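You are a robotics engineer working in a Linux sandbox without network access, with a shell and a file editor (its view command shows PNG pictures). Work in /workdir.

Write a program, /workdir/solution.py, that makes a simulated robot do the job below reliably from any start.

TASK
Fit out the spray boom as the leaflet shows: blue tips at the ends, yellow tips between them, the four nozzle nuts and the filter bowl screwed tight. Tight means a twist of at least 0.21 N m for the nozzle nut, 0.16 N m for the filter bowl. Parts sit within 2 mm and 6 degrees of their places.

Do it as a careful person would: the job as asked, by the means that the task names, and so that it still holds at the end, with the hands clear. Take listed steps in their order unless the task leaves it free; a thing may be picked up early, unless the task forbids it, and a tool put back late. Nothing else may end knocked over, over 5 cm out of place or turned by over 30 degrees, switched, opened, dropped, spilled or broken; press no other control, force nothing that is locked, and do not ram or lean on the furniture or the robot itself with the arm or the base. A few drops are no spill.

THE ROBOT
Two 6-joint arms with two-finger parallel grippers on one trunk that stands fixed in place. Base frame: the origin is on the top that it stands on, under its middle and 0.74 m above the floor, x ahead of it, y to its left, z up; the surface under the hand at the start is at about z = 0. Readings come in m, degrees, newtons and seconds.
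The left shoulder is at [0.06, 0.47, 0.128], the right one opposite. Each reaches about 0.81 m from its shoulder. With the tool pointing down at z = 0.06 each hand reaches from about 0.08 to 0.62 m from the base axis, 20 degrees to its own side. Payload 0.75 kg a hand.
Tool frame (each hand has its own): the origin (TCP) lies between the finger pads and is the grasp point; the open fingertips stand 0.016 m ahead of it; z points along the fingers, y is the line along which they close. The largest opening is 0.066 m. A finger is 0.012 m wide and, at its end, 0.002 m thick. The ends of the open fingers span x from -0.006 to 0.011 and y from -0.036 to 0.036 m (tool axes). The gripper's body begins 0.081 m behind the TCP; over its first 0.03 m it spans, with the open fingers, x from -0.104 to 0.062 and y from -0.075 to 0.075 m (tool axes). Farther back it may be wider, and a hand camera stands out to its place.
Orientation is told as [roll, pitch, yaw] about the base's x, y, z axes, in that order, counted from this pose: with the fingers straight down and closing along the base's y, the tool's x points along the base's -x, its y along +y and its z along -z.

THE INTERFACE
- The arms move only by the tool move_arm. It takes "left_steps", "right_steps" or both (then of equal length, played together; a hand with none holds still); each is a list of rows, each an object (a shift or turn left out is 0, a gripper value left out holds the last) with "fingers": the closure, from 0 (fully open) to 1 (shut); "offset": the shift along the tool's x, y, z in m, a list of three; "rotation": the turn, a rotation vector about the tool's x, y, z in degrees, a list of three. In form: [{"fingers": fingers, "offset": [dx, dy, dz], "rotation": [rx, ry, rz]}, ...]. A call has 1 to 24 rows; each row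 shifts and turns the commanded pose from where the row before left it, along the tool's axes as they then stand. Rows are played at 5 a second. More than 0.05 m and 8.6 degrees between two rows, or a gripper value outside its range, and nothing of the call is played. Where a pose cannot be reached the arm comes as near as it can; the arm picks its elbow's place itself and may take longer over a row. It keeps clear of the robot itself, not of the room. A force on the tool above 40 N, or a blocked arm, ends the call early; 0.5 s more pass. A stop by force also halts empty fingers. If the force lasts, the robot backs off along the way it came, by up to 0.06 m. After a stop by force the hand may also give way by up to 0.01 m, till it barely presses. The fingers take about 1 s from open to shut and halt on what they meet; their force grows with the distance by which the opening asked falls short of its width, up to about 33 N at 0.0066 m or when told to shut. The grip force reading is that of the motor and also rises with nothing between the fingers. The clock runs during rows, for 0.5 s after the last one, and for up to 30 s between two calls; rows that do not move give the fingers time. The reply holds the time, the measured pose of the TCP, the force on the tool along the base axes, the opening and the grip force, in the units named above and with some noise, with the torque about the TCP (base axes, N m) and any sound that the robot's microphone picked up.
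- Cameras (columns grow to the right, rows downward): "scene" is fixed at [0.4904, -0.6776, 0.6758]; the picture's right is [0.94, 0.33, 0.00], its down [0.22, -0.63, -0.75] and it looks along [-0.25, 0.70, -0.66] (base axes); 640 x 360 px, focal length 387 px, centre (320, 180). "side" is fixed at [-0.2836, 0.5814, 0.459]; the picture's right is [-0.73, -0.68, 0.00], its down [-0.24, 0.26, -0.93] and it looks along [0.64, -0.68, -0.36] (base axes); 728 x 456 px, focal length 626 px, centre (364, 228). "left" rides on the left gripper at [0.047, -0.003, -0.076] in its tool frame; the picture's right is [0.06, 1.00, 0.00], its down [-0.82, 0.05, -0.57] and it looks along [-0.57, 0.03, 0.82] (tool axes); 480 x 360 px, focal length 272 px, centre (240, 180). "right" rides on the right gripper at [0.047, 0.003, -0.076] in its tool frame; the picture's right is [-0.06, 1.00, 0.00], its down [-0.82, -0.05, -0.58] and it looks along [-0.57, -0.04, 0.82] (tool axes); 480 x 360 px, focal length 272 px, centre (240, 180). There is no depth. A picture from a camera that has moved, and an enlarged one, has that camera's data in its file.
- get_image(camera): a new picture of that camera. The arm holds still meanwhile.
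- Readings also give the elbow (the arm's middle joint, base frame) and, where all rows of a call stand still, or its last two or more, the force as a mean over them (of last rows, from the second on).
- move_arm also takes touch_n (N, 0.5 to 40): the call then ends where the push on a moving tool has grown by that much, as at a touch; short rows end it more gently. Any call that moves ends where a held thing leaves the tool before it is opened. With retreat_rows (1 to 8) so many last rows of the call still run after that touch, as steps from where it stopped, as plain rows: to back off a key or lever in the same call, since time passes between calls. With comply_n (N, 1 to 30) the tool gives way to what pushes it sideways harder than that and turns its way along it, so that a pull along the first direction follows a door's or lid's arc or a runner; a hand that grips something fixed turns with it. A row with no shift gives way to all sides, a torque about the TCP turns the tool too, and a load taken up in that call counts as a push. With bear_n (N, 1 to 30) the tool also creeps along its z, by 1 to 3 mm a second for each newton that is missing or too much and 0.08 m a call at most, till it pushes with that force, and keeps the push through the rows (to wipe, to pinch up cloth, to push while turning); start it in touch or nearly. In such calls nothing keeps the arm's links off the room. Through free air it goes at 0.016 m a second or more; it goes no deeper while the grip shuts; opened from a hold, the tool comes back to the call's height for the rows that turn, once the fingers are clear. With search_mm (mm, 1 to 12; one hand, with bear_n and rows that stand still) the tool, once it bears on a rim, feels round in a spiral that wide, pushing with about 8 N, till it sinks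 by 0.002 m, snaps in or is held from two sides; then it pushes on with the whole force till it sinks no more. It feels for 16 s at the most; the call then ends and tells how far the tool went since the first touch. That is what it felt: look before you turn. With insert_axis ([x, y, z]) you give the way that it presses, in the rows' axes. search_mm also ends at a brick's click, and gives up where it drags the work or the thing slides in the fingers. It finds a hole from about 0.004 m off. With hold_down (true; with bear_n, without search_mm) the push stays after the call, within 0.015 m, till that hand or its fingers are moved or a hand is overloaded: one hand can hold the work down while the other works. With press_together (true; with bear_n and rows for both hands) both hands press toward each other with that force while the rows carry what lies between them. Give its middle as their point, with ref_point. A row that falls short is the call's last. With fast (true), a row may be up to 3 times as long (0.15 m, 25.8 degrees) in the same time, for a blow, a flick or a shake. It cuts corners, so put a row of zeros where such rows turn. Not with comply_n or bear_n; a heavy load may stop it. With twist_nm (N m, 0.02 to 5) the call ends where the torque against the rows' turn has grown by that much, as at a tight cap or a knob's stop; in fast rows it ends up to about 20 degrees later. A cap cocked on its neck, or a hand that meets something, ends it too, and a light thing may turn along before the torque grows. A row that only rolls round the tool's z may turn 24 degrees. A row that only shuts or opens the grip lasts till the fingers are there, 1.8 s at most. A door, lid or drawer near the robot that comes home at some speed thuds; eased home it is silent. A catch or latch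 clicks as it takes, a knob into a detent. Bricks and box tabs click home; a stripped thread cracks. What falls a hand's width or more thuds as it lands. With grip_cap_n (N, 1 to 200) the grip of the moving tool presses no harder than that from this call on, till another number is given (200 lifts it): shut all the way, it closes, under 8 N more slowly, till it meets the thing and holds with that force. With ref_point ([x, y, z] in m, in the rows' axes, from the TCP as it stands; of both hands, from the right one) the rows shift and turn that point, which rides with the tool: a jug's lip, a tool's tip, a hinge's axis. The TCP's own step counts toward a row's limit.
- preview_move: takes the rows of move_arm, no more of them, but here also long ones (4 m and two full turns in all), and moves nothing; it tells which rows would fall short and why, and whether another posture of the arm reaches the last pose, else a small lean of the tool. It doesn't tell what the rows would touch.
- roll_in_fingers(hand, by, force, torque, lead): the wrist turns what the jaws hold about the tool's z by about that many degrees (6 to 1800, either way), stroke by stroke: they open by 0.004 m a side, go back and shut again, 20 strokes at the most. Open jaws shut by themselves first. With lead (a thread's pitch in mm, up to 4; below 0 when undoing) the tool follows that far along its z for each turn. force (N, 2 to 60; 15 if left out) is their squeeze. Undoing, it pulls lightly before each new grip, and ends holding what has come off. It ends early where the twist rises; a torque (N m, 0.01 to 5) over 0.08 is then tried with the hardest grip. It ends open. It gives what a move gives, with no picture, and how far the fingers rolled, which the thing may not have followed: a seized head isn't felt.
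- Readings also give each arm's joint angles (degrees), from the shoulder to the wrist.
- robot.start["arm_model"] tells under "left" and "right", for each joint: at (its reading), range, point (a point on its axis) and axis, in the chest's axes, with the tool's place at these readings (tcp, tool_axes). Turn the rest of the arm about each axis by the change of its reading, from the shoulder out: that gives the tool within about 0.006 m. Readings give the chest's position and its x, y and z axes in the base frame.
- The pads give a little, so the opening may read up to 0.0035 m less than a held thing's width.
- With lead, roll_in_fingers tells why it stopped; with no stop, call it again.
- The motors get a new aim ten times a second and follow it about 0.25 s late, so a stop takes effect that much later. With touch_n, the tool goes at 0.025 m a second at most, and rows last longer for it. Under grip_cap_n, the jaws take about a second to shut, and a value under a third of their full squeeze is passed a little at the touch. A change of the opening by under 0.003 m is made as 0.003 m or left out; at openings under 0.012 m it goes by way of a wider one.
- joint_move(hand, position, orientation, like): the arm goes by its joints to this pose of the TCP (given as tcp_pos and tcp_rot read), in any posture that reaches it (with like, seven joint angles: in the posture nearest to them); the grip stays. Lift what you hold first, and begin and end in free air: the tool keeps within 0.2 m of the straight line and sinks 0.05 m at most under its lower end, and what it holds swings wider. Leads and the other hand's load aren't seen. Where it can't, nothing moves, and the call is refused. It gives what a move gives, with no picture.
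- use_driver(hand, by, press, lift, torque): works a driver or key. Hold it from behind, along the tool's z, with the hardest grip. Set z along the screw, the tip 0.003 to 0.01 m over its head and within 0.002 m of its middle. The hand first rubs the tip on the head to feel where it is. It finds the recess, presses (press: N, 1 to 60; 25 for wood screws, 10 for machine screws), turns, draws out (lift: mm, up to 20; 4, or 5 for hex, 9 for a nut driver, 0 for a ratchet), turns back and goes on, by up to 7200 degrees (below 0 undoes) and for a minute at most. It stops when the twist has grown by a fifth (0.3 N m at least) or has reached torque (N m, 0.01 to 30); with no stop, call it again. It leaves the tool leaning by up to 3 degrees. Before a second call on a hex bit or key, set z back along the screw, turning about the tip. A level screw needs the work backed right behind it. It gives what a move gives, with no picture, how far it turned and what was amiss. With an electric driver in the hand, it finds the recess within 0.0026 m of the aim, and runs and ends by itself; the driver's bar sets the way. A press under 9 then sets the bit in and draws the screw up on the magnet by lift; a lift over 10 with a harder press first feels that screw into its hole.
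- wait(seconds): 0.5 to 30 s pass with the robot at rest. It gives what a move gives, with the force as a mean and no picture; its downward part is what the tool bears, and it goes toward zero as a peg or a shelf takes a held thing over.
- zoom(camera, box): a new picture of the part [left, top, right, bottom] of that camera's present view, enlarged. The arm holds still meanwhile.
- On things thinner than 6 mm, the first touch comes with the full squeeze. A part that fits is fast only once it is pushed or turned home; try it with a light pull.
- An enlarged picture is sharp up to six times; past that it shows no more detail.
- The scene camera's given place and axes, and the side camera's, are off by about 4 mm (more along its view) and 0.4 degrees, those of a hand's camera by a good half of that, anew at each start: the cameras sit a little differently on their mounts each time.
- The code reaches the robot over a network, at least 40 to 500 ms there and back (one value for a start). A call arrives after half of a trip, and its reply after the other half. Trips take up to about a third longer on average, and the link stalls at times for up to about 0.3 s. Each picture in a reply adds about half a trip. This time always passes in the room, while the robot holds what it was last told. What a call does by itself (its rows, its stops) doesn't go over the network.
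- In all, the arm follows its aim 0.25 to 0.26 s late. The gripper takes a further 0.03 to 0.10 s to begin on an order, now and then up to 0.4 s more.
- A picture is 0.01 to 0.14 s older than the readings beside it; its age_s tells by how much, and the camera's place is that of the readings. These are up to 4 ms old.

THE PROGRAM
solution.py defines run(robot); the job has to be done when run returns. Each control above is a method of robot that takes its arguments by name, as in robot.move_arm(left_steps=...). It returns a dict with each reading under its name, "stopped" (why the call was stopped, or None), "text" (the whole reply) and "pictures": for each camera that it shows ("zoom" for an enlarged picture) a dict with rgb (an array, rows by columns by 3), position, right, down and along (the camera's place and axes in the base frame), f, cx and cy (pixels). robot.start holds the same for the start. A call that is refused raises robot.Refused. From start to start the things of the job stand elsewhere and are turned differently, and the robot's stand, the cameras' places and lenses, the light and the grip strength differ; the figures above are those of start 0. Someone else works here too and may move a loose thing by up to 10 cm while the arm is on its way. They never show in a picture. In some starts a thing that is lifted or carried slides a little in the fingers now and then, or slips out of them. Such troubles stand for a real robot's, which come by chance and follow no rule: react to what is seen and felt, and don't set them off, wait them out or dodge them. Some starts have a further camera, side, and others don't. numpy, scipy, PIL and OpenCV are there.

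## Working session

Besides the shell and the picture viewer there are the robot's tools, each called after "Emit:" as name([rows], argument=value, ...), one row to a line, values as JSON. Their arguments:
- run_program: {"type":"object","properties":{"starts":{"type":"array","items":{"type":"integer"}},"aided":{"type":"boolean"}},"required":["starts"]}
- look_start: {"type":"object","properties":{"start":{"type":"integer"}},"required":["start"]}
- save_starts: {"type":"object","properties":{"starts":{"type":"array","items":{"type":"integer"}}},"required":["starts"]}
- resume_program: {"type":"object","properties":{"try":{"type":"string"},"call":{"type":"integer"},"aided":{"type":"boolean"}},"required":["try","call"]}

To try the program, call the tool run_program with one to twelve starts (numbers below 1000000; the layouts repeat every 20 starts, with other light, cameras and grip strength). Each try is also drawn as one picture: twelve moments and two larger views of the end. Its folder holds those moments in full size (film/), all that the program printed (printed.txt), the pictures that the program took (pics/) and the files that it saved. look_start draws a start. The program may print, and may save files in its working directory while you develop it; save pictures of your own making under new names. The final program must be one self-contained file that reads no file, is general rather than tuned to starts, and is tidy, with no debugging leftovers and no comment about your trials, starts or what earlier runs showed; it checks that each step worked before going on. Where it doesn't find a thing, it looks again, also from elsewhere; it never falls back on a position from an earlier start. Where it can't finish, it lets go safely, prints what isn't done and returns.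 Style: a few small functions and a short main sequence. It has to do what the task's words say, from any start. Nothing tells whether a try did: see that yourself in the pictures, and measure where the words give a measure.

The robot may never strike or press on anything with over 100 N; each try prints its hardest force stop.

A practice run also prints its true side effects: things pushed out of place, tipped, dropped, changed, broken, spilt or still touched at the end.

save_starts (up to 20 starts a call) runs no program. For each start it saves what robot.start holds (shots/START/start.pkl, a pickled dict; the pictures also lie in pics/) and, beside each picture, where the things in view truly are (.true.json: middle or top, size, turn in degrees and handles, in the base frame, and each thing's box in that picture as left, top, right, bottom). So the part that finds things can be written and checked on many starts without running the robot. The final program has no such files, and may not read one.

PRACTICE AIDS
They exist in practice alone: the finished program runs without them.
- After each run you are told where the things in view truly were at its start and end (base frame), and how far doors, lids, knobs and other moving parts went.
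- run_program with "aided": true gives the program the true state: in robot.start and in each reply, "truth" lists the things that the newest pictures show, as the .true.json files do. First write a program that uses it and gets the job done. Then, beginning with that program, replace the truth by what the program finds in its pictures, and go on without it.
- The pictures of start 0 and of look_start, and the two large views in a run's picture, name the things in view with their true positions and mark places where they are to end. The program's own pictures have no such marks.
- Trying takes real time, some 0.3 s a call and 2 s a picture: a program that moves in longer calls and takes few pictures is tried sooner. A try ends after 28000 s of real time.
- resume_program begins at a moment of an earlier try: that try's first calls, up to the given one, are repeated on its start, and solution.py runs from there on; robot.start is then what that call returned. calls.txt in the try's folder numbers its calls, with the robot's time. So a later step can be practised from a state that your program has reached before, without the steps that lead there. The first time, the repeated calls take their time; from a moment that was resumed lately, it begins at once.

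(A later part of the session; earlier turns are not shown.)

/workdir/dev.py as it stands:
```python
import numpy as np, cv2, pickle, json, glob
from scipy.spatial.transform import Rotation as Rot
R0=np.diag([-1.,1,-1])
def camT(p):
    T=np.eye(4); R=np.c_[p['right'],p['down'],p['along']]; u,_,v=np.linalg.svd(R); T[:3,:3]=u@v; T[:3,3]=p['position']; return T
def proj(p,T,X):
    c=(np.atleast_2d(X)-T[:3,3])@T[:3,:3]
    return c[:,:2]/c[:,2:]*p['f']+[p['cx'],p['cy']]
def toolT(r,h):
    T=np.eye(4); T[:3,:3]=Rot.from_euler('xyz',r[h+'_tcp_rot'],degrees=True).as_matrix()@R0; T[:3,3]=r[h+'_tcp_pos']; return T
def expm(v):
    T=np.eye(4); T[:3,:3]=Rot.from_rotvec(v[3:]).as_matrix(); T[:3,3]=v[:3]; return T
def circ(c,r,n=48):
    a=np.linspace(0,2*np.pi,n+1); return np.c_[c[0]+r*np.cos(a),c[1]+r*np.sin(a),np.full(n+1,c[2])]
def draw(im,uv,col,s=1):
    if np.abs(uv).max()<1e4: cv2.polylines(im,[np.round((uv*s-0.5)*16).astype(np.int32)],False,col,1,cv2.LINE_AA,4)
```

```bash
cd /workdir && cat src/d_arm.py src/e_find.py
```

```text
# ---------------------------------------------------------------- the arms

JOINTS = [0, 1, 3, 4, 5, 6]
SLACK = np.array([0.12, 0.7, 0.45, 0.12, 0.25, 0.15]) * DEG
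STIFFNESS = 370
FULL_OPENING = 0.066
CRUISE = 0.16


class Chain:
    """One arm's joints, from the model that the robot gives."""

    def __init__(self, start, name):
        model, chest = start["arm_model"][name], np.array(start["chest position"])
        self.home = np.radians(model["at"])[JOINTS]
        self.points, self.axes = np.array(model["point"])[JOINTS] + chest, unit(np.array(model["axis"])[JOINTS])
        self.tool = pose(chest + model["tcp"], Rotation.from_matrix(np.transpose(model["tool_axes"])).as_matrix())
        self.shoulder, elbow, wrist = self.points[[1, 2, 4]]
        self.span, self.hand = norm(elbow - self.shoulder) + norm(wrist - elbow), norm(self.tool[:3, 3] - wrist)

    def forward(self, angles):
        """The tool's pose at these angles, and how it moves with each of them."""
        frame, axes, points = np.eye(4), [], []
        for axis, point, angle in zip(self.axes, self.points, angles - self.home):
            axes.append(frame[:3, :3] @ axis)
            points.append(carry(frame, point))
            spin = turn(axis * angle)
            frame = frame @ pose(point - spin @ point, spin)
        frame = frame @ self.tool
        return frame, np.c_[np.cross(axes, frame[:3, 3] - points), axes].T

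    def solve(self, goal, angles):
        """The angles near the given ones that bring the tool nearest to the goal."""
        for _ in range(40):
            frame, slopes = self.forward(angles)
            step = np.linalg.solve(slopes.T @ slopes + 1e-5 * np.eye(6), slopes.T @ gap(frame, goal))
            angles = angles + step / max(1, np.abs(step).max() / 0.4)
            if np.abs(step).max() < 1e-5:
                break
        return angles

    def posture(self, goal):
        """The angles for a pose, with the elbow up and the wrist bent forward."""
        wrist, angles = self.wrist(goal), self.home.copy()
        angles[0] = np.arctan2(wrist[1], wrist[0]) * self.axes[0, 2]
        frame, slopes = self.forward(angles)
        angles[5] += gap(frame, goal)[3:] @ slopes[3:, 5]
        angles = self.solve(goal, angles)
        angles[5] = (angles[5] + np.pi) % (2 * np.pi) - np.pi
        return angles

    def wrist(self, tools):
        return tools[..., :3, 3] - self.hand * tools[..., :3, 2] - self.shoulder

    def strain(self, tools):
        """The cost of each pose: it grows as the arm stretches, and is infinite out of reach."""
        wrist = self.wrist(tools)
        stretch = norm(wrist, axis=-1) / self.span
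        side = unit(np.cross(UP, wrist))
        forearm = wrist - np.cross(unit(wrist), side) * self.span * np.sqrt(np.maximum(1 - stretch ** 2, 0))[..., None]
        hinge, bend = np.cross(forearm, tools[..., :3, 2]), degrees_between(forearm, tools[..., :3, 2])
        within = ((stretch < 0.975) & (norm(wrist[..., :2], axis=-1) > 0.2) & (bend > 20) & (bend < 116)
                  & (degrees_between(hinge, side) < 80) & (degrees_between(hinge, tools[..., :3, 1]) < 160))
        return np.where(within, 0.5 * np.exp((stretch - 0.975) / 0.02), np.inf)

    def drawn_in(self, tool):
        """The pose, shifted toward the shoulder if it is out of reach."""
        wrist = self.wrist(tool)
        beyond = norm(wrist[:2]) - np.sqrt((0.98 * self.span) ** 2 - wrist[2] ** 2)
        return pose(-max(beyond, 0) * unit(wrist * [1, 1, 0])) @ tool


def camera_frame(picture):
    axes = np.c_[picture["right"], picture["down"], picture["along"]]
    return pose(picture["position"], Rotation.from_matrix(axes).as_matrix())


def zoom_box(picture, points):
    """The part of a camera's picture that holds these points of its frame, with a margin."""
    size = np.array(picture["rgb"].shape[1::-1])
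    pixels = points[:, :2] / points[:, 2:] * picture["f"] + [picture["cx"], picture["cy"]]
    half = size / 2 * np.clip(((np.ptp(pixels, axis=0) + 70) / size).max(), 0.3, 1)
    middle = np.clip((pixels.min(0) + pixels.max(0)) / 2, half, size - half)
    return np.r_[middle - half, middle + half].astype(int).tolist()


class Arm:
    """An arm, moved in terms of where its tool truly is.

    That differs from its reading by a bias in each joint and a small remaining error.
    The part that it holds is kept in the tool's frame.
    """

    def __init__(self, robot, name):
        self.robot, self.name, self.chain = robot, name, Chain(robot.start, name)
        self.side = np.sign(self.chain.shoulder[1])
        self.note(robot.start)
        self.aim, self.first_picture = self.chain.forward(self.angles)[0], robot.start["pictures"][name]
        self.mount = self.given_mount = inv(self.aim) @ camera_frame(self.first_picture)
        self.gains = white_balance(self.first_picture)
        self.bias, self.error, self.play, self.bend = np.zeros((4, 6))
        self.held, self.origin, self.shut = None, None, False

    @property
    def tool(self):
        return nudged(self.chain.forward(self.angles + self.bias)[0], self.error)

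    @property
    def load(self):
        return Part(self.held.kind, self.tool @ self.held.frame)

    def note(self, reply):
        axes = Rotation.from_euler("xyz", reply[self.name + "_tcp_rot"], degrees=True).as_matrix()
        reading = pose(reply[self.name + "_tcp_pos"], axes @ POINTING_DOWN)
        self.angles = self.chain.solve(reading, np.radians(reply[self.name + "_joint angles"])[JOINTS])
        self.opening, self.force = reply[self.name + "_width"], reply[self.name + "_wrist_force"][2]
        self.twist = reply[self.name + "_torque"][2]

    def correct(self, tool, angles):
        """Take note that the tool was seen to be at this pose when the joints read these angles."""
        reading, slopes = self.chain.forward(angles)
        weighed = slopes.T / np.repeat([5 * MM, 0.5 * DEG], 3) ** 2
        self.bias = np.linalg.solve(weighed @ slopes + np.eye(6) / (2 * DEG) ** 2, weighed @ gap(reading, tool))
        self.error = gap(self.chain.forward(angles + self.bias)[0], tool)

    def play_rows(self, rows):
        reply = self.robot.move_arm(**{self.name + "_steps": rows})
        self.note(reply)
        if reply["stopped"]:
            self.aim = self.chain.forward(self.angles)[0]
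            self.play, self.bend = np.zeros((2, 6))
            raise Trouble(f"the {self.name} arm was stopped: {reply['stopped']}")

    def send(self, aims):
        for first in range(0, len(aims), 24):
            batch = aims[first:first + 24]
            steps = inv([self.aim] + batch[:-1]) @ batch
            before, self.aim = self.aim, batch[-1]
            try:
                self.play_rows([{"offset": step[:3, 3].tolist(), "rotation": (turn_vector(step[:3, :3]) / DEG).tolist()}
                                for step in steps])
            except self.robot.Refused as refusal:
                self.aim = before
                raise Trouble(f"the {self.name} arm refused to move: {refusal}") from refusal

    def line(self, goal, stride):
        """Poses on the straight way to the goal, easing in and out, with the wrist inside its range."""
        start, first, last = self.tool, self.angles + self.bias, self.chain.posture(goal)
        swept = np.abs(last - first)[[0, 3, 4, 5]].sum()
        count = int(1.6 * max(norm(gap(start, goal)[:3]) / stride, swept / (7 * DEG))) + 1
        return [pose((start + share * (goal - start))[:3, 3], self.chain.forward(first + share * (last - first))[0][:3, :3])
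                for share in (1 - np.cos(np.arange(1, count + 1) / count * np.pi)) / 2]

    def go(self, goal, stride=0.03):
        """Move in a straight line. Each joint is sent ahead by its sag and by its slack."""
        angles = self.angles + self.bias
        lead = self.chain.solve(self.aim, self.angles) - angles - SLACK * self.play
        aims, self.bend = [], np.zeros(6)
        for frame in self.line(self.chain.drawn_in(goal), stride):
            before, angles = angles, self.chain.solve(nudged(self.chain.drawn_in(frame), -self.error), angles)
            self.play = np.clip(self.play + (angles - before) / (0.02 * DEG), -1, 1)
            aims.append(self.chain.forward(angles + lead + SLACK * self.play)[0])
        self.send(aims)

    def rise(self, height=CRUISE):
        if self.tool[2, 3] < height - 0.01:
            self.go(raised(self.tool, height - self.tool[2, 3]), 0.02)

    def travel(self, goal):
        """Go to above a pose, over everything on the table."""
        self.rise()
        self.go(raised(goal, max(CRUISE - goal[2, 3], 0)))

    def park(self):
        if self.side * self.tool[1, 3] < 0.38:
            self.travel(down(0.28, self.side * 0.42, 0.2))

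    def sink(self, point, target, force, steer_above=-1.0):
        """Sink in small steps till a point of the tool is at the target or the tool pushes with that force.

        Sinking keeps the joints sliding, so the point can be steered finely. What a step falls
        short by is turned into a straight downward push, which stays on till unload.
        """
        slopes = self.chain.forward(self.angles)[1]
        give = slopes @ slopes[2] / STIFFNESS
        stride, lean = min(2 * MM, 4 * give[2]), give / give[2] - np.r_[UP, 0, 0, 0]
        at, push, short, forces = carry(self.tool, point), 0, 0, [self.force]
        while at[2] > target[2] + stride / 3 and push < force and self.force < 31 and len(forces) < 80:
            step = np.r_[0.55 * (target - at)[:2] * (at[2] > steer_above), -stride, 0, 0, 0] - short * lean
            self.send([nudged(self.aim, step)])
            before, at = at, carry(self.tool, point)
            short = stride - (before - at)[2]
            self.bend = self.bend + short * give / give[2]
            push = self.force - min(np.median(forces[:4]), 9)
            forces.append(self.force)

    def unload(self):
        if self.bend[2] > 0:
            self.send([nudged(self.aim, self.bend * share) for share in (0.5, 1)])
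        self.bend = np.zeros(6)

    def roll(self, degrees, lead=0.0):
        """Turn about the tool's axis, going forward by lead for each full turn."""
        shares = np.linspace(0, degrees, int(abs(degrees) / 22) + 2)[1:]
        self.send([self.aim @ pose(lead * share / 360 * UP, turn(share * DEG * UP)) for share in shares])

    def fingers(self, opening):
        self.shut = opening == 0
        self.play_rows([{"fingers": float(np.clip(1 - opening / FULL_OPENING, 0, 1))}])

    def look(self, around=None):
        """A picture from the hand's camera, enlarged round the given points if there are any."""
        if around is None:
            picture = self.robot.get_image(camera=self.name)["pictures"][self.name]
        else:
            box = zoom_box(self.first_picture, carry(inv(self.tool @ self.mount), around))
            picture = self.robot.zoom(camera=self.name, box=box)["pictures"]["zoom"]
        self.angles = self.chain.solve(camera_frame(picture) @ inv(self.given_mount), self.angles)
        view = View(picture, self.tool @ self.mount, self.gains)
        for corners in finger_pair(np.vstack([FINGERTIP, FINGER_ROOT]), self.opening):
            view = view.hiding(carry(self.tool, corners))
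        return view

    def find_mount(self):
        """Find the camera's true place on the hand from where it sees the fingertips."""
        self.fingers(0.02)
        view = self.look(carry(self.tool, np.vstack(finger_pair(FINGERTIP[:4], self.opening))))
        view.camera, view.hidden = self.given_mount, 0 * view.hidden
        fit = fit_edges([view], lambda view, tool: finger_edges(view, tool, self.opening), np.eye(4),
                        [3 * MM] * 3 + [0] * 3, 8 * MM)
        if fit.score > 0.6:
            self.mount = inv(fit.frame) @ self.given_mount


# ---------------------------------------------------------------- finding things

CELL = 3 * MM
TABLE = np.mgrid[-0.03:0.75:CELL, -0.66:0.66:CELL, 0:1].astype(np.float32)[..., 0].transpose(1, 2, 0)


def from_above(view, image, height):
    """An image of the view, laid out on the table's cells as if all of it were at that height."""
    return cv2.remap(image, view.project(TABLE + height * UP).astype(np.float32) - 0.5, None, cv2.INTER_LINEAR)


def blobs(view, colour, width, height):
    """The pixels at the middles of patches that have this colour and about this width."""
    flat, size = from_above(view, view.colour(colour), height), width / CELL
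    strength = cv2.GaussianBlur(flat, (0, 0), 0.3 * size) - cv2.GaussianBlur(flat, (0, 0), 0.7 * size)
    peaks = (strength > 0.12) & (strength == cv2.dilate(strength, np.ones((int(size) + 1,) * 2, np.uint8)))
    return view.project(TABLE[peaks] + height * UP)


def spot_boom(view):
    """Try the boom's outline round each patch that may be its brass inlet."""
    blocks = MM * np.array([[0, y, 40] for y in STEMS + (0,)])
    plate = MM * np.array([[x, y, 10] for x in (-17, 17) for y in (-150, -120, -90, 90, 120, 150)])
    guesses = []
    for pixel in blobs(view, "yellow", 20 * MM, INLET[2]):
        for heading in np.arange(0, 360, 3) * DEG:
            frame = pose(view.on_level(pixel, INLET[2]), turn(heading * UP)) @ pose(-INLET)
            pixels = view.project(carry(frame, np.vstack([blocks, plate])))
            light = (np.minimum(view.sample(view.tone("white"), pixels), 1.8) - 1.2) * view.shows(pixels)
            guesses.append((light[:5].sum() - light[5:].sum() / 2, frame))
    guesses.sort(key=lambda guess: guess[0])
    spread = [10 * MM] * 3 + [3 * DEG] * 3
    fits = [fit_shape([view], PLATE + BOOM, frame, spread, 10 * MM) for _, frame in guesses[:8]]
    fits = [fit_shape([view], PLATE + BOOM, fit.frame, spread, 3 * MM) for fit in fits]
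    return max((fit for fit in fits if fit.score > 0.4 and fit.count > 100), key=lambda fit: fit.count, default=None)


def share_of_mat(view, part):
    """How much of the ring round a part shows the bare mat."""
    per_mm = view.focal / view.depth(part.middle) * MM
    return view.share("mat", view.cover(part.points, int(12 * per_mm)) > view.cover(part.points, int(3 * per_mm)))


def match_part(view, kind, pixel, tilt, heading, floor):
    """Fit a part in one of its resting poses to the patch at this pixel."""
    frame = raised(resting(kind, tilt, heading), floor)
    eye = carry(frame, UP * KINDS[kind].eye * MM)
    seen = view.on_level(pixel, eye[2])
    spread = [5 * MM, 5 * MM, 3 * MM, 0, 0, 0.3 * (0 < tilt < 180)]
    fit = fit_shape([view], SHAPES[kind], pose(seen - eye) @ frame, spread, 0.3 * KINDS[kind].width * MM, seen)
    return Part(kind, fit.frame, fit.score * fit.count / (fit.count + 5))


def spot_part(view, kind, pixel):
    """The pose that best explains the patch at this pixel as a part of this kind."""
    first = match_part(view, kind, pixel, 0, 0, 0)
    on_board = share_of_mat(view, first) < 0.35
    if on_board:
        first = match_part(view, kind, pixel, 0, 0, 6 * MM)
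    others = attitudes(kind, 30)[1:] if first.merit < 0.7 else []
    tries = [first] + [match_part(view, kind, pixel, tilt, heading, 10 * MM * on_board) for tilt, heading in others]
    best = max(tries, key=lambda part: part.merit + (0.25 if on_board else 0.1) * (part is first))
    whole = all(view.shows(view.project(part.points), 1).all() for part in (first, best))
    misplaced = kind == ("filter" if on_board else "red tip")
    return Part(kind, best.frame, best.merit * whole * (0.6 if misplaced else 1))


def spot_parts(view, boom, ground):
    """The loose parts that a view shows in full."""
    on_boom = sum(view.cover(carry(boom, points)) for points in BOOM_ROOM)
    parts = []
    for kind, sizes in KINDS.items():
        for pixel in blobs(view, sizes.colour, max(sizes.width, 19) * MM, sizes.eye * MM):
            on_leaflet = ground[cell_of(view.on_level(pixel, sizes.eye * MM))] > 0.02
            if view.shows(pixel) and not on_boom[int(pixel[1]), int(pixel[0])] and not on_leaflet:
                parts.append(spot_part(view, kind, pixel))
    return [part for part in parts if part.merit > 0.43]


def distinct(parts):
    """The parts without those that take up the same room as an earlier one."""
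    kept = []
    for part in parts:
        reach = 18 * MM + part.sizes.width * MM / 4
        if all(norm((part.points.mean(0) - other.points.mean(0))[:2]) > reach for other in kept):
            kept.append(part)
    return kept


def by_merit(parts):
    return sorted(parts, key=lambda part: -part.merit)


def cell_of(points):
    index = np.round((points[..., :2] - TABLE[0, 0, :2]) / CELL).astype(int)
    return np.clip(index[..., 0], 0, TABLE.shape[0] - 1), np.clip(index[..., 1], 0, TABLE.shape[1] - 1)


def ground_heights(views):
    """Heights over the table's cells. What covers the mat is a board if it is narrow.
    If it is wide, it is taken to rise away from the robot as the leaflet does."""
    bare = np.max([cv2.blur(from_above(view, view.colour("mat"), 0), (5, 5)) for view in views], axis=0) > 0.6
    wide = cv2.morphologyEx(np.uint8(~bare), cv2.MORPH_OPEN, np.ones((51, 51), np.uint8))
    depth = np.cumsum(wide, axis=0)
    depth -= np.maximum.accumulate(depth * (wide == 0), axis=0)
    return np.where(wide, np.clip(1.4 * CELL * depth, 0.05, 0.27), 11 * MM * ~bare)
```

```bash
cd /workdir && cat src/f_plan.py src/g_bench.py
```

```text
# ---------------------------------------------------------------- planning

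LEVEL = 6 * MM
MAST = [lathe((55, 0), (55, 110)), lathe((30, 0), (30, 270)) - [0.015, 0, 0]]
LEANS = np.arange(-180, 180, 10)
SPINS = np.arange(-180, 180, 15)
PAD = 10 * MM
SPOTS = np.array([pose([x, y, 0]) for x in np.arange(0.1, 0.43, 0.025) for y in np.arange(-0.2, 0.21, 0.025)])

Move = namedtuple("Move", "cost arm part grip put")


class Room:
    """How far each place is from the nearest thing that stands as high."""

    def __init__(self, ground, solids):
        heights = ground.copy()
        for points in solids:
            hull = cv2.convexHull(np.int32(cell_of(points)[::-1]).T.copy())
            heights = np.maximum(heights, points[:, 2].max() * cv2.fillConvexPoly(np.zeros(heights.shape), hull, 1))
        self.gaps = CELL * np.array([cv2.distanceTransform(np.uint8(heights <= level), cv2.DIST_L2, 3).clip(0, 99)
                                     for level in np.arange(0, 0.28, LEVEL)])

    def gap(self, points):
        level = np.clip(points[..., 2] / LEVEL, 0, len(self.gaps) - 1).astype(int)
        return self.gaps[(level,) + cell_of(points)] * (points[..., 2] > 0)

    def clutter(self, tools, opening):
        """The cost of each pose: about 1 for each corner of the hand that would touch something."""
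        fingers = finger_pair(np.vstack([FINGERTIP[2:], FINGERTIP[2:4] / 2 + FINGERTIP[4:] / 2, FINGER_ROOT[1:3]]), opening)
        corners = np.vstack(fingers + [HAND])
        points = corners @ tools[..., :3, :3].swapaxes(-1, -2) + tools[..., None, :3, 3]
        return np.exp(-self.gap(points) / np.clip(5 * MM - 0.06 * corners[:, 2], 0, 12 * MM)).sum(-1)


def straddle(kind):
    """The fingers' opening for going down round a part."""
    return (KINDS[kind].width + 18) * MM


@cache
def grips(kind):
    """The tool's poses in a part's frame, for each lean against its axis and each spin about it."""
    return np.array([[pose(KINDS[kind].pinch * MM * UP, turn(spin * DEG * UP) @ turn([0, lean * DEG, 0]))
                      @ pose(PAD * UP, POINTING_DOWN) for spin in SPINS] for lean in LEANS])


def grip_costs(room, arm, part, shifts):
    """The cost of holding a part, by its shift, the lean and the spin."""
    tools = part.frame @ grips(part.kind)
    usable = (np.abs(tools[..., 2, 1]) < 0.1) & (tools[..., 2, 2] < -0.45)
    tools = shifts[:, None] @ tools[usable]
    cost = arm.chain.strain(tools) + arm.chain.strain(pose(0.035 * UP) @ tools)
    cost += np.radians(degrees_between(tools[..., :3, 2], -UP)) + 0.2 * (1 + tools[..., 0, 0])
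    cost[np.isfinite(cost)] += room.clutter(tools[np.isfinite(cost)], straddle(part.kind))
    costs = np.full((len(shifts),) + usable.shape, np.inf, np.float32)
    costs[:, usable] = cost
    return costs


def seat_strain(arm, kind, seat):
    sizes = KINDS[kind]
    return arm.chain.strain(down(*seat[:2, 3], (sizes.meets + sizes.pinch + 20) * MM + PAD))


def plan_relays(room, arms, kind, direct):
    """For each arm and lean: the cost still to come once a part is held so, and where to put it down.

    Putting a part down and taking it again passes it to the other arm, or stands it up.
    """
    rests = [Part(kind, resting(kind, tilt, heading)) for tilt, heading in attitudes(kind, 15)]
    ends = np.array([[carry(rest.frame, [0, 0, 0]), rest.middle] for rest in rests]) * [1, 1, 0] + MM * UP
    gaps = room.gap(ends[:, None] + SPOTS[:, None, :3, 3]).min(-1) - KINDS[kind].width * MM / 2
    crowding = np.where(gaps > 6 * MM, 2 + 4 * np.exp(-gaps / (8 * MM)), np.inf)
    costs = np.array([[grip_costs(room, arm, rest, SPOTS) for rest in rests] for arm in arms])
    least, to_come = costs.min(-1), direct
    for _ in range(3):
        resting_cost = (least + to_come[:, None, None]).min(axis=(0, 3)) + crowding
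        puts = least + resting_cost[..., None]
        to_come = np.minimum(direct, puts.min(axis=(1, 2)))

    def where(arm, lean):
        rest, spot = np.unravel_index(puts[arm, ..., lean].argmin(), crowding.shape)
        frame = SPOTS[spot] @ rests[rest].frame
        return frame, frame @ grips(kind)[lean, costs[arm, rest, spot, lean].argmin()]

    return to_come, where


def plan(bench, kind, seat):
    """The first move of the cheapest way to bring a part of this kind to the seat."""
    direct = np.array([np.where(LEANS == 0, 2 * seat_strain(arm, kind, seat), np.inf) for arm in bench.arms])
    parts = [part for part in bench.loose if part.kind == kind]
    if not parts:
        raise Trouble(f"no loose {kind} is in sight")
    costs = np.array([[grip_costs(room, arm, part, np.eye(4)[None])[0] + 0.5 * norm(gap(arm.tool, part.frame)[:2])
                       for arm in bench.arms] for part in parts for room in [bench.room(without=part)]])
    to_come, where = direct, None
    if (costs + direct[..., None]).min() > 2.5:
        to_come, where = plan_relays(bench.room(), bench.arms, kind, direct)
    doubt = np.array([15 * max(0.8 - part.merit, 0) for part in parts])
    costs = costs + to_come[..., None] + doubt[:, None, None, None]
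    if not np.isfinite(costs.min()):
        raise Trouble(f"no {kind} is within reach")
    part, arm, lean, spin = np.unravel_index(costs.argmin(), costs.shape)
    put = where(arm, lean) if to_come[arm, lean] < direct[arm, lean] else None
    return Move(costs.min(), bench.arms[arm], parts[part], grips(kind)[lean, spin], put)


# ---------------------------------------------------------------- knowing the bench

# Places to look from with the left hand, as x, y, z, yaw and pitch; the right hand mirrors them.
STATIONS = np.array([[0.16, 0.08, 0.24, 0, 25], [0.16, 0.3, 0.24, 0, 25], [0.34, 0.3, 0.24, 0, 10], [0.32, 0.1, 0.22, 0, 10]])
SECOND_LOOKS = np.array([[0, 0, 0, 0, 0], [0, -0.07, 0, 0, 8], [0.02, 0.07, 0, 0, -8]])

TRIED, PUT_ON, SECURED = range(3)


class Bench:
    """Both arms, what they have seen, and the stage of each part by its kind and place on the boom."""

    def __init__(self, robot):
        self.arms = [Arm(robot, "left"), Arm(robot, "right")]
        self.boom, self.ground, self.loose, self.stages, self.surveys = None, None, [], {}, 0

    def seat(self, y, height=0):
        return self.boom @ pose([0, y * MM, height * MM])

    def nearest_arm(self, y):
        return min(self.arms, key=lambda arm: norm(arm.chain.wrist(self.seat(y))))

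    def use(self, arm):
        for other in self.arms:
            if other is not arm:
                other.park()

    def look_from(self, arm, tool):
        self.use(arm)
        arm.travel(tool)
        if arm.opening < FULL_OPENING - 3 * MM:
            arm.fingers(FULL_OPENING)
        return arm.look()

    def stations(self, arm, round_number):
        shift = SECOND_LOOKS[round_number % len(SECOND_LOOKS)]
        return [down(*station * [1, arm.side, 1, 1, 1]) for station in STATIONS + shift]

    def over_boom(self, arm, boom):
        along = boom[:3, 1] * np.sign(boom[1, 1])
        return down(*(boom[:3, 3] + 0.14 * arm.side * along)[:2], 0.19)

    def sight_boom(self, arm, stations):
        for station in stations:
            fit = spot_boom(self.look_from(arm, station))
            if fit:
                return fit.frame
        raise Trouble("the boom is not in sight")

    def find_boom(self):
        """Find the boom, and tie both arms to it where each of them sees it."""
        stations = [station for round_number in (1, 0, 2) for station in self.stations(self.arms[0], round_number)]
        rough, sightings = self.sight_boom(self.arms[0], stations), []
        for arm in self.arms:
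            stations = [pose([x, y * arm.side, 0]) @ self.over_boom(arm, rough) for x, y in ((0, 0), (0.03, -0.07))]
            self.use(arm)
            arm.travel(stations[0])
            arm.find_mount()
            sightings.append((inv(self.sight_boom(arm, stations)) @ arm.tool, arm.tool, arm.angles))
        on_boom, on_table, angles = zip(*sightings)
        self.boom = level_match(on_boom, on_table)
        for arm, tool, joints in zip(self.arms, on_boom, angles):
            arm.correct(self.boom @ tool, joints)

    def survey(self):
        """Look the table over for loose parts and for what is in the way."""
        if self.boom is None:
            self.find_boom()
        views = [self.look_from(arm, station) for arm in self.arms
                 for station in [self.over_boom(arm, self.boom)] + self.stations(arm, self.surveys)]
        self.surveys += 1
        self.ground = ground_heights(views)
        self.loose = distinct(by_merit(part for view in views for part in spot_parts(view, self.boom, self.ground)))

    def refresh(self, view):
        """Take over the parts that a new view shows, and return them."""
        seen = distinct(by_merit(spot_parts(view, self.boom, self.ground)))
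        self.loose = distinct(seen + self.loose)
        return seen

    def fitted(self):
        """The parts on the boom, by kind and place."""
        return {(kind, y): Part(kind, self.seat(y, KINDS[kind].home if stage == SECURED else KINDS[kind].enters))
                for (kind, y), stage in self.stages.items() if stage != TRIED}

    def landmarks(self):
        """The boom, and what shows of the parts on it."""
        parts = self.fitted().values()
        return placed(BOOM, self.boom) + [piece for part in parts for piece in part.shape[not part.sizes.tight:]]

    def room(self, without=None):
        solids = MAST + [carry(self.boom, points) for points in PIPES] + [piece.points for piece in self.landmarks()]
        return Room(self.ground, solids + [part.points for part in self.loose if part is not without])
```

```bash
cd /workdir && cat src/h_skills.py src/z_main.py exp/dev.py
```

```text
# ---------------------------------------------------------------- taking parts and putting them down

def check_hold(arm, view, reach):
    """Fit the held part in the picture; a fit that is no clear gain leaves the hold as it was."""
    view = copy(view)
    view.camera, shape = arm.mount, SHAPES[arm.held.kind]
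    spread = np.array([2 * MM, 1.5 * MM, 2.5 * MM, DEG, 4 * DEG, 0])
    old, new = (fit_shape([view], shape, arm.held.frame, share * spread, reach, PAD * UP) for share in (0, 1))
    best = new if new.count > 1.15 * old.count else old
    if best.score < 0.3 or arm.opening < 5 * MM:
        raise Trouble(f"the {arm.held.kind} is not in the fingers as it should be")
    arm.held.frame = best.frame


def carrying(arm, frame, axes):
    """The tool's pose that brings the held part to the frame, turned as little as may be from these axes."""
    axes = swing(axes @ arm.held.frame[:3, 2], frame[:3, 2]) @ axes
    return pose(frame[:3, 3] - axes @ arm.held.frame[:3, 3], axes)


def pick(bench, arm, part, grip):
    """Close in on a part by sight, take it, and see how it sits in the fingers."""
    arm.travel(part.frame @ grip)
    arm.fingers(straddle(part.kind))
    clear = part.top - carry(part.frame @ grip, FINGERTIP)[:, 2].min()
    for lift, reach in ((0.032, 12 * MM), (0.012, 3 * MM)):
        arm.go(raised(part.frame @ grip, clear + lift), 0.015)
        spread = [0.01, 0.01, 0.005, 0, 0, 0.15 * (1 < part.tilt < 179)]
        fit = fit_shape([arm.look(part.points)], SHAPES[part.kind], part.frame, spread, reach, part.middle)
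        if fit.score < 0.3:
            arm.rise()
            return False
        part.frame = fit.frame
    arm.go(raised(part.frame @ grip, 0.008), 0.008)
    arm.sink(np.zeros(3), (part.frame @ grip)[:3, 3], 6)
    arm.unload()
    arm.fingers(0)
    arm.held, arm.origin = Part(part.kind, inv(arm.tool) @ part.frame), (part.frame, arm.tool)
    bench.loose.remove(part)
    arm.go(raised(arm.tool, 0.03), 0.008)
    check_hold(arm, arm.look(arm.load.points), 3 * MM)
    return True


def let_go(arm):
    arm.unload()
    arm.held = None
    arm.fingers(max(arm.opening, 0.012) + 0.014)


def set_down(bench, arm, frame, tool):
    """Put the held part on the table, feeling for it."""
    arm.travel(tool)
    arm.go(raised(carrying(arm, frame, tool[:3, :3]), 0.03), 0.015)
    arm.go(raised(carrying(arm, frame, tool[:3, :3]), 0.012), 0.008)
    arm.sink(arm.held.frame[:3, 3], raised(frame, -0.012)[:3, 3], 5, frame[2, 3] + 4 * MM)
    bench.loose.append(Part(arm.held.kind, frame))
    let_go(arm)
    arm.go(raised(arm.tool, 0.03), 0.008)


def fetch(bench, kind, seat):
    """Get a part of this kind straight into a hand that reaches the seat, and return that arm."""
    seen, arm = [], None
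    for _ in range(16):
        move = plan(bench, kind, seat)
        if move.part not in seen or move.arm is not arm:
            arm = move.arm
            bench.loose.remove(move.part)
            seen = bench.refresh(bench.look_from(arm, down(*move.part.middle[:2], CRUISE)))
        elif not pick(bench, arm, move.part, move.grip):
            seen = []
        elif move.put:
            set_down(bench, arm, *move.put)
        else:
            return arm
    raise Trouble(f"no {kind} could be taken")


# ---------------------------------------------------------------- fitting parts to the boom

STROKE = 150
PITCH = 2 * MM
FINGER_END = MM * np.array([3.75, 0, 16.3])


def localise(bench, arm, views, screen, reach):
    """Correct the arm and the views by where these show the boom, leaving out what is behind the screen."""
    fit = fit_shape([view.hiding(screen) for view in views], bench.landmarks(), np.eye(4),
                    [reach] * 3 + [3 * reach] * 3, reach, arm.tool[:3, 3])
    if fit.score < 0.3:
        raise Trouble("the boom is not where it was")
    arm.correct(inv(fit.frame) @ arm.tool, arm.angles)
    for view in views:
        view.camera = inv(fit.frame) @ view.camera


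def look_closely(bench, arm, y, points):
    return arm.look(np.vstack([points, carry(bench.seat(y), lathe((14, 40), (14, 75)))]))


def load_offset(bench, arm, y):
    """Look how far the held part's foot is beside the seat's axis."""
    views = [arm.look(), look_closely(bench, arm, y, arm.load.points)]
    check_hold(arm, views[1], 4 * MM)
    localise(bench, arm, views, arm.load.points, 2.5 * MM)
    return norm(gap(arm.load.frame, bench.seat(y))[:2])


def check_tip(bench, view, y):
    """A tip lies loose till its nut is on, so see that it is still there."""
    for (kind, place), part in bench.fitted().items():
        if "tip" in kind and place == y and view.share(part.sizes.colour, view.cover(part.points)) < 0.15:
            bench.stages[kind, y] = TRIED
            raise Trouble(f"the {kind} has left its place")


def insert(bench, arm, y):
    """Steer the held part into its seat, and let go of it there."""
    kind, sizes = arm.held.kind, arm.held.sizes
    arm.travel(carrying(arm, bench.seat(y, sizes.meets), POINTING_DOWN))
    for _ in range(4):
        arm.go(carrying(arm, bench.seat(y, sizes.meets + 28), POINTING_DOWN), 0.01)
        view = arm.look()
        localise(bench, arm, [view], arm.load.points, 7 * MM)
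        check_tip(bench, view.hiding(arm.load.points), y)
        arm.go(carrying(arm, bench.seat(y, sizes.meets + 16), POINTING_DOWN), 0.01)
        arm.sink(arm.held.frame[:3, 3], bench.seat(y, sizes.meets + 9)[:3, 3], 6)
        if load_offset(bench, arm, y) < 3 * MM and arm.load.tilt < 3:
            arm.sink(arm.held.frame[:3, 3], bench.seat(y, sizes.enters - 4)[:3, 3], sizes.push, sizes.guided * MM)
            deep = arm.load.frame[2, 3] < (sizes.enters + 2) * MM
            if deep or load_offset(bench, arm, y) < 1.6 * MM and arm.load.frame[2, 3] < (sizes.guided + 2) * MM:
                return let_go(arm)
        arm.unload()
    raise Trouble(f"the {kind} does not go into its place")


def part_on_seat(bench, arm, kind, y):
    """Look for a part of this kind on its seat. None if there is none."""
    sizes = KINDS[kind]
    tries = [Part(kind, bench.seat(y, height)) for height in range(sizes.home, sizes.guided + 1, 3)]
    screen = np.vstack([tries[0].points, tries[-1].points])
    hover = down(*bench.seat(y)[:2, 3], screen[:, 2].max() + 0.026)
    bench.use(arm)
    if norm(gap(arm.tool, hover)[:2]) > 0.01:
        arm.travel(hover)
        arm.fingers(straddle(kind))
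    arm.go(hover, 0.01)
    wide = arm.look()
    localise(bench, arm, [wide], screen, 7 * MM)
    near = look_closely(bench, arm, y, screen)
    localise(bench, arm, [wide, near], screen, 2.5 * MM)
    fit = max((fit_shape([near], SHAPES[kind][not sizes.tight:], part.frame, [MM, MM, 3 * MM, 0, 0, 0], 2.5 * MM)
               for part in tries), key=lambda fit: fit.count)
    part = Part(kind, fit.frame)
    crown = part.points[part.points[:, 2] > part.top - 5 * MM]
    return part if fit.score > 0.3 and near.share(sizes.colour, near.cover(crown)) > 0.2 else None


def press_home(arm, part):
    """Press a part down with the fingertips, till it takes a firm push."""
    top = np.r_[part.frame[:2, 3], part.top]
    arm.fingers(part.sizes.press * MM)
    arm.go(down(*top + 0.008 * UP) @ pose(-FINGER_END), 0.008)
    arm.sink(FINGER_END, top + ((part.sizes.home - 8) * MM - part.frame[2, 3]) * UP, 25, top[2] + MM)
    arm.unload()
    arm.go(raised(arm.tool, 0.015), 0.008)
    arm.fingers(straddle(part.kind))


def screw_tight(arm, part):
    """Turn a part down stroke by stroke till it takes the twist that it needs."""
    grip, opening = down(*part.middle + PAD * UP), (part.sizes.width + 12) * MM
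    arm.fingers(opening)
    arm.go(raised(grip, 0.01), 0.008)
    arm.sink(np.zeros(3), grip[:3, 3], 6)
    arm.unload()
    twists, friction, turned = [0.06] * 8, 0.06, STROKE / 2
    for _ in range(13):
        arm.roll(-turned)
        arm.fingers(0)
        turned = 0
        while turned < STROKE:
            step = 3 if twists[-1] > friction + 0.11 else 12.5
            arm.roll(step, PITCH)
            turned += step
            twists.append(arm.twist)
            friction = np.median(twists)
            if max(np.mean(twists[-2:]) - 0.08, np.mean(twists[-8:]) - 0.02) - friction > part.sizes.tight:
                arm.fingers(opening)
                return arm.go(raised(arm.tool, 0.03), 0.008)
        arm.fingers(opening)
    raise Trouble(f"the {part.kind} does not get tight")


def put_on(bench, kind, y):
    """Bring a part to its seat, unless an earlier attempt has left it there."""
    if (kind, y) not in bench.stages or not part_on_seat(bench, bench.nearest_arm(y), kind, y):
        bench.stages[kind, y] = TRIED
        insert(bench, fetch(bench, kind, bench.seat(y)), y)


def secure(bench, kind, y):
    """Press or screw home the part that is on the seat, and see that it is home."""
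    sizes, arm = KINDS[kind], bench.nearest_arm(y)
    for attempt in range(3):
        part = part_on_seat(bench, arm, kind, y)
        if not part:
            bench.stages[kind, y] = TRIED
            raise Trouble(f"the {kind} is not on its place")
        if (attempt or sizes.enters == sizes.home) and part.frame[2, 3] < (sizes.home + 3.5) * MM:
            return
        (screw_tight if sizes.tight else press_home)(arm, part)
    raise Trouble(f"the {kind} does not go home")


# ---------------------------------------------------------------- the job

ENDS, INNER = (STEMS[0], STEMS[3]), STEMS[1:3]


def one_by_one(kind, places):
    return [(stage, kind, y) for y in places for stage in (PUT_ON, SECURED)]


# All nuts are put on before any is turned, so that no tip lies loose while the boom is worked on.
STEPS = (one_by_one("strainer", ENDS + INNER) + one_by_one("blue tip", ENDS) + one_by_one("yellow tip", INNER)
         + [(PUT_ON, "nut", y) for y in ENDS + INNER] + [(SECURED, "nut", y) for y in STEMS]
         + one_by_one("filter", [0]) + one_by_one("bowl", [0]))


def open_steps(bench):
    return [(stage, kind, y) for stage, kind, y in STEPS if bench.stages.get((kind, y), TRIED) < stage]


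def take_step(bench, stage, kind, y):
    (put_on if stage == PUT_ON else secure)(bench, kind, y)
    bench.stages[kind, y] = stage


def clear_hands(bench):
    """Put back what a hand still holds, let go of anything else, and rise."""
    for arm in bench.arms:
        for _ in range(3):
            try:
                if arm.held and arm.opening > 5 * MM:
                    arm.unload()
                    set_down(bench, arm, *arm.origin)
                elif arm.shut:
                    let_go(arm)
                arm.rise()
                break
            except Trouble as trouble:
                print("While clearing the hands:", trouble)


def run(robot):
    bench = Bench(robot)
    for _ in range(12):
        try:
            bench.survey()
            for step in open_steps(bench):
                take_step(bench, *step)
            bench.use(None)
            break
        except Trouble as trouble:
            print("Setback:", trouble)
            clear_hands(bench)
    undone = [f"{kind} at {y} mm along the boom" for stage, kind, y in open_steps(bench) if stage == SECURED]
    print("Not done: " + ", ".join(undone) if undone else "The boom is fitted out.")
import re,sys,pickle,traceback,functools
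np.set_printoptions(linewidth=200,suppress=True,precision=1)
KN={'tip strainer':'strainer','blue spray tip':'blue tip','yellow spray tip':'yellow tip','red spray tip':'red tip','nozzle nut':'nut','line filter':'filter','filter bowl':'bowl'}
LOGF=open('log.txt','w'); NPIC=[0]; RB=[None]; BN=[None]
def log(*a): print(f'[{RB[0].n}]',*a,file=LOGF,flush=True)
_print=print
def print(*a,**k):
    _print(*a,**k)
    if 'file' not in k: _print(f'[{RB[0].n}] >>>',*a,file=LOGF,flush=True)
def show(view,shapes,txt=''):
    im=(255*(np.clip(view.rgb[:,:,::-1],0,255)/255.)**.7).astype(np.uint8).copy()
    for sh in shapes:
        for u in view.project(outline(view,sh)[0]): cv2.circle(im,tuple(np.round((u-.5)*16).astype(int)),11,(255,0,255),-1,cv2.LINE_AA,4)
    cv2.putText(im,f'{NPIC[0]} {txt}',(4,28),0,.45,(0,255,255),1)
    cv2.imwrite(f'd{NPIC[0]:03d}.jpg',im); NPIC[0]+=1; return f'd{NPIC[0]-1}'
class Counting:
    def __init__(s,r): s.r=r; s.n=0; s.start=r.start; s.Refused=r.Refused; s.truth=[]; s.last=None; s.keys=set()
    def __getattr__(s,k):
        def f(**kw):
            s.n+=1; r=getattr(s.r,k)(**kw)
            if k=='move_arm':
                s.last=r
                for l in r['text'].splitlines():
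                    key=re.sub(r'[-+0-9.]+','',l)[:28]
                    if key not in s.keys or re.search('sound|short|thud|click|hear|crack',l.lower()): s.keys.add(key); log('TEXT',l[:200])
            if r.get('truth'): s.truth=r['truth']
            return r
        return f
def near_truth(kind,p):
    T=[t for t in RB[0].truth if KN.get(t['name'])==kind]
    if not T: return ''
    t=min(T,key=lambda t:norm(np.array(t['centre'])-p)); return f"truth {np.array(t['centre'][:2])*1000} foot {t['foot_top_z'][0]*1000:.0f} tilt {t['tilt']}"
def yp(T): return '%.0f/%.0f/%.0f'%tuple(Rotation.from_matrix(T[:3,:3]@POINTING_DOWN).as_euler('ZYX',degrees=True))
_fit_shape=fit_shape
def fit_shape(views,shape,frame,spread,reach,pivot=None):
    f=_fit_shape(views,shape,frame,spread,reach,pivot); fr=sys._getframe(1); who=fr.f_code.co_name
    if who in('pick','localise'):
        d=[show(v,[placed(shape,f.frame)],f'{who} {f.score:.2f}') for v in views]
        p=frame[:3,3] if pivot is None else pivot; g=gap(frame,f.frame); g[:3]=carry(f.frame@inv(frame),p)-p
        log('   fit',who,g[:3]*1000,g[3:]/DEG,f'{f.score:.2f}',f.count,*d,*((f.frame[:3,3]*1000,near_truth(fr.f_locals['part'].kind,f.frame[:3,3])) if who=='pick' else ()))
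    if who=='<genexpr>': RB[0].fits.append((f,views,shape))
    return f
def wrap(name,after=None,before=None,cls=None):
    f=getattr(cls,name) if cls else globals()[name]
    def g(*a,**k):
        if name in('check_hold','part_on_seat'): RB[0].fits=[]
        b=before(*a,**k) if before else None
        try: r=f(*a,**k)
        except Trouble:
            if name=='check_hold': after(None,b,*a,**k)
            raise
        if after: after(r,b,*a,**k)
        return r
    setattr(cls,name,g) if cls else globals().__setitem__(name,g)
def a_hold(r,b,arm,view,reach):
    (o,v,sh),(n,_,_)=RB[0].fits; h=arm.held.frame
    log('   hold',h[:3,3]*1000,'axis',h[:2,2]/DEG,'refit',(n.frame-o.frame)[:3,3]*1000,(n.frame-o.frame)[:2,2]/DEG,f'{o.score:.2f}/{o.count} {n.score:.2f}/{n.count} w{arm.opening*1000:.1f}',show(v[0],[placed(sh,h)],'hold'),'est',arm.load.frame[:3,3]*1000,f'{arm.load.tilt:.1f}',near_truth(arm.held.kind,arm.load.middle))
wrap('check_hold',a_hold)
def a_height(r,b,bench,arm,kind,y):
    f,v,sh=max(RB[0].fits,key=lambda t:t[0].count); seat=bench.seat(y)
    log('  height',kind,(f.frame-seat)[:3,3]*1000,f'{f.score:.2f} share {RB[0].share:.2f}',bool(r),show(v[0],[placed(sh,f.frame)],'height'),near_truth(kind,f.frame[:3,3]))
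wrap('part_on_seat',a_height)
wrap('sink',lambda r,b,arm,point,target,force,*a:log('   sink',f'{b[0]:.1f}->{carry(arm.tool,point)[2]*1000:.1f} (to {target[2]*1000:.1f})','off',(carry(arm.tool,point)-target)[:2]*1000,f'F {b[1]}->{arm.force} lim {force} bend {arm.bend[2]*1000:.1f} steps {RB[0].n-b[2]}',yp(arm.tool)),lambda arm,point,*a:(carry(arm.tool,point)[2]*1000,arm.force,RB[0].n),Arm)
def a_go(r,b,arm,goal,*a):
    g=gap(arm.tool,arm.chain.drawn_in(goal))
    if norm(g[:3])>.009 or norm(g[3:])>3*DEG: log('   go missed',goal[:3,3]*1000,yp(goal),g[:3]*1000,g[3:]/DEG)
wrap('go',a_go,None,Arm)
TW=[]
def a_roll(r,b,arm,deg,lead=0):
    if lead: TW.append(f"{'.' if deg<5 else ''}{arm.twist*100:.0f}"+(f"({turn_vector(arm.chain.forward(arm.angles)[0][:3,:3].T@arm.aim[:3,:3])[2]/DEG:.1f})" if arm.twist>.14 else ''))
wrap('roll',a_roll,None,Arm)
def b_fingers(arm,o):
    if TW: log('    twist',*TW,'at',arm.tool[:3,3]*1000,'F',RB[0].last[arm.name+'_wrist_force'],'w',arm.opening,'g',RB[0].last[arm.name+'_gripper_force']); TW.clear()
wrap('fingers',None,b_fingers,Arm)
wrap('plan',lambda m,b,bench,kind,seat:log(' plan',kind,m.arm.name,f'{m.cost:.1f}',m.part.middle*1000,f'tilt {m.part.tilt:.0f} merit {m.part.merit:.2f}',yp(m.part.frame@m.grip),*(('put',m.put[0][:3,3]*1000,yp(m.put[1])) if m.put else ())))
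def a_survey(r,b,bench):
    log('survey',len(bench.loose),'; '.join(f'{p.kind} {p.middle[0]*1000:.0f},{p.middle[1]*1000:.0f} {p.merit:.2f}'+(f' t{p.tilt:.0f}' if p.tilt>1 else '') for p in sorted(bench.loose,key=lambda p:p.kind)))
    cv2.imwrite(f'ground{bench.surveys}.png',cv2.applyColorMap(np.uint8(np.sqrt(bench.ground/.27)*255),cv2.COLORMAP_VIRIDIS)[::-1,::-1])
wrap('survey',a_survey,None,Bench)
wrap('find_boom',lambda r,b,bench:log('boom',bench.boom[:3,3]*1000,turn_vector(bench.boom[:3,:3])/DEG,[(a.bias/DEG,a.error[:3]*1000,(a.mount-a.given_mount)[:3,3]*1000) for a in bench.arms]),None,Bench)
def ckpt(bench,stage,kind,y):
    d=dict(bench.__dict__); d['arms']=[{k:(v.__dict__ if k in('chain','held') and v else v) for k,v in a.__dict__.items() if k!='robot'} for a in bench.arms]
    for k in('loose',): d[k]=[p.__dict__ for p in d[k]]
    pickle.dump((RB[0].n,d),open(f'ck{RB[0].n}.pkl','wb')); log('=====',('','put','secure')[stage],kind,y,'clock',RB[0].last['clock'] if RB[0].last else 0)
wrap('take_step',None,ckpt)
wrap('share',lambda r,b,*a:setattr(RB[0],'share',r),None,View)
wrap('check_tip',lambda r,b,bench,view,y:any('tip' in k and p==y for k,p in bench.fitted()) and log(f'   tipshare {RB[0].share:.2f}'))
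wrap('load_offset',lambda r,b,bench,arm,y:log('   offset',(arm.load.frame-bench.seat(y))[:3,3]*1000,f'tilt {arm.load.tilt:.1f}'))
def restore(robot):
    import base64
    robot.n,d=pickle.loads(base64.b64decode(STATE)); b=Bench.__new__(Bench); b.__dict__.update(d); b.arms=[]
    for k in('loose',): setattr(b,k,[Part(**p) for p in d[k]])
    for x in d['arms']:
        a=Arm.__new__(Arm); a.__dict__.update(x); a.chain=Chain.__new__(Chain); a.chain.__dict__.update(x['chain']); a.robot=robot; b.arms.append(a)
    return b
_run=run
def run(robot):
    RB[0]=robot=Counting(robot); robot.fits=[]
    if 'STATE' in globals():
        b=restore(robot); g=globals(); g['Bench']=lambda r:b
        def once(): del b.survey
        b.survey=once; g['STEPS']=open_steps(b)[:g.get('NSTEPS',99)]
    if 'ONLY' in globals(): globals()['STEPS']=ONLY
    try: _run(robot)
    except Exception: log(traceback.format_exc()); raise
    log('end',robot.last['clock'])
```

```bash
cd /workdir && ls runs | tail -15 && grep -n ">>>\|=====" runs/029_start221/log.txt | cut -c1-150 | head -40; cat runs/029_start221/printed.txt | head -20
```

```text
028_start200
028_start207
028_start214
029_start220
029_start221
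029_start222
029_start223
029_start224
029_start225
029_start226
029_start228
029_start229
029_start230
029_start231
029_start232
26:[41] ===== put strainer -180 clock 84.2
53:[130] ===== secure strainer -180 clock 218.4
61:[167] ===== put strainer 180 clock 247.0
74:[212] ===== secure strainer 180 clock 297.2
82:[245] ===== put strainer -60 clock 323.1
105:[322] ===== secure strainer -60 clock 420.8
113:[358] ===== put strainer 60 clock 448.4
115:[364] >>> Setback: no loose strainer is in sight
117:[387] ===== put strainer 60 clock 510.3
130:[440] >>> Setback: no loose strainer is in sight
132:[461] ===== put strainer 60 clock 662.0
137:[473] >>> Setback: no loose strainer is in sight
139:[495] ===== put strainer 60 clock 746.2
146:[509] >>> Setback: no loose strainer is in sight
149:[531] ===== put strainer 60 clock 834.9
155:[546] >>> Setback: no loose strainer is in sight
157:[567] ===== put strainer 60 clock 924.7
161:[574] >>> Setback: no strainer is within reach
163:[597] ===== put strainer 60 clock 998.3
168:[610] >>> Setback: no loose strainer is in sight
170:[632] ===== put strainer 60 clock 1087.2
178:[646] >>> Setback: no loose strainer is in sight
186:[667] ===== put strainer 60 clock 1172.0
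193:[678] >>> Setback: no strainer is within reach
200:[700] ===== put strainer 60 clock 1253.6
205:[708] >>> Setback: no loose strainer is in sight
213:[732] ===== put strainer 60 clock 1332.9
223:[747] >>> Setback: no loose strainer is in sight
231:[769] ===== put strainer 60 clock 1422.3
236:[776] >>> Setback: no loose strainer is in sight
237:[777] >>> Not done: strainer at 60 mm along the boom, blue tip at -180 mm along the boom, blue tip at 180 mm along the boom, yellow tip at -60 mm 
Setback: no loose strainer is in sight
Setback: no loose strainer is in sight
Setback: no loose strainer is in sight
Setback: no loose strainer is in sight
Setback: no loose strainer is in sight
Setback: no strainer is within reach
Setback: no loose strainer is in sight
Setback: no loose strainer is in sight
Setback: no strainer is within reach
Setback: no loose strainer is in sight
Setback: no loose strainer is in sight
Setback: no loose strainer is in sight
Not done: strainer at 60 mm along the boom, blue tip at -180 mm along the boom, blue tip at 180 mm along the boom, yellow tip at -60 mm along the boom, yellow tip at 60 mm along the boom, nut at -180 mm along the boom, nut at -60 mm along the boom, nut at 60 mm along the boom, nut at 180 mm along the boom, filter at 0 mm along the boom, bowl at 0 mm along the boom
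```

```bash
cd /workdir && grep -n ">>>\|=====" runs/029_start228/log.txt | cut -c1-150 | head -60; ls runs/029_start228/film; ls runs/029_start228 | grep -v "^d[0-9]"
```

```text
26:[44] ===== put strainer -180 clock 97.6
43:[88] >>> Setback: the boom is not where it was
46:[129] ===== put strainer -180 clock 244.3
65:[177] ===== secure strainer -180 clock 315.1
73:[213] ===== put strainer 180 clock 348.1
86:[256] ===== secure strainer 180 clock 404.3
94:[287] ===== put strainer -60 clock 433.3
110:[335] ===== secure strainer -60 clock 512.6
118:[370] ===== put strainer 60 clock 545.1
134:[415] ===== secure strainer 60 clock 611.6
142:[453] ===== put blue tip -180 clock 646.7
155:[503] ===== secure blue tip -180 clock 712.9
159:[506] ===== put blue tip 180 clock 714.4
180:[588] ===== secure blue tip 180 clock 829.4
184:[591] ===== put yellow tip -60 clock 831.1
197:[639] ===== secure yellow tip -60 clock 895.3
201:[642] ===== put yellow tip 60 clock 896.9
214:[688] ===== secure yellow tip 60 clock 955.8
218:[697] ===== put nut -180 clock 976.5
232:[756] ===== put nut 180 clock 1051.3
240:[781] >>> Setback: the blue tip has left its place
243:[822] ===== put blue tip 180 clock 1170.6
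247:[829] >>> Setback: no loose blue tip is in sight
249:[854] ===== put blue tip 180 clock 1251.4
277:[927] >>> Setback: no blue tip could be taken
279:[952] ===== put blue tip 180 clock 1528.9
308:[1025] >>> Setback: no blue tip could be taken
310:[1049] ===== put blue tip 180 clock 1796.7
314:[1056] >>> Setback: no loose blue tip is in sight
316:[1081] ===== put blue tip 180 clock 1878.5
344:[1154] >>> Setback: no blue tip could be taken
346:[1179] ===== put blue tip 180 clock 2152.4
375:[1255] >>> Setback: no blue tip could be taken
378:[1279] ===== put blue tip 180 clock 2423.4
407:[1351] >>> Setback: no blue tip could be taken
409:[1376] ===== put blue tip 180 clock 2692.2
437:[1449] >>> Setback: no blue tip could be taken
439:[1474] ===== put blue tip 180 clock 2963.5
468:[1548] >>> Setback: no blue tip could be taken
470:[1572] ===== put blue tip 180 clock 3228.0
474:[1579] >>> Setback: no loose blue tip is in sight
475:[1580] >>> Not done: blue tip at 180 mm along the boom, nut at -180 mm along the boom, nut at -60 mm along the boom, nut at 60 mm along the boom, 
00_0s.png
01_58s.png
02_164s.png
03_263s.png
04_509s.png
05_778s.png
06_1073s.png
07_1350s.png
08_1843s.png
09_2272s.png
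10_2948s.png
11_3261s.png
calls.txt
ck1049.pkl
ck1081.pkl
ck1179.pkl
ck1279.pkl
ck129.pkl
ck1376.pkl
ck1474.pkl
ck1572.pkl
ck177.pkl
ck213.pkl
ck256.pkl
ck287.pkl
ck335.pkl
ck370.pkl
ck415.pkl
ck44.pkl
ck453.pkl
ck503.pkl
ck506.pkl
ck588.pkl
ck591.pkl
ck639.pkl
ck642.pkl
ck688.pkl
ck697.pkl
ck756.pkl
ck822.pkl
ck854.pkl
ck952.pkl
film
film.png
ground1.png
ground10.png
ground11.png
ground12.png
ground2.png
ground3.png
ground4.png
ground5.png
ground6.png
ground7.png
ground8.png
ground9.png
log.txt
pics
printed.txt
solution.py
```

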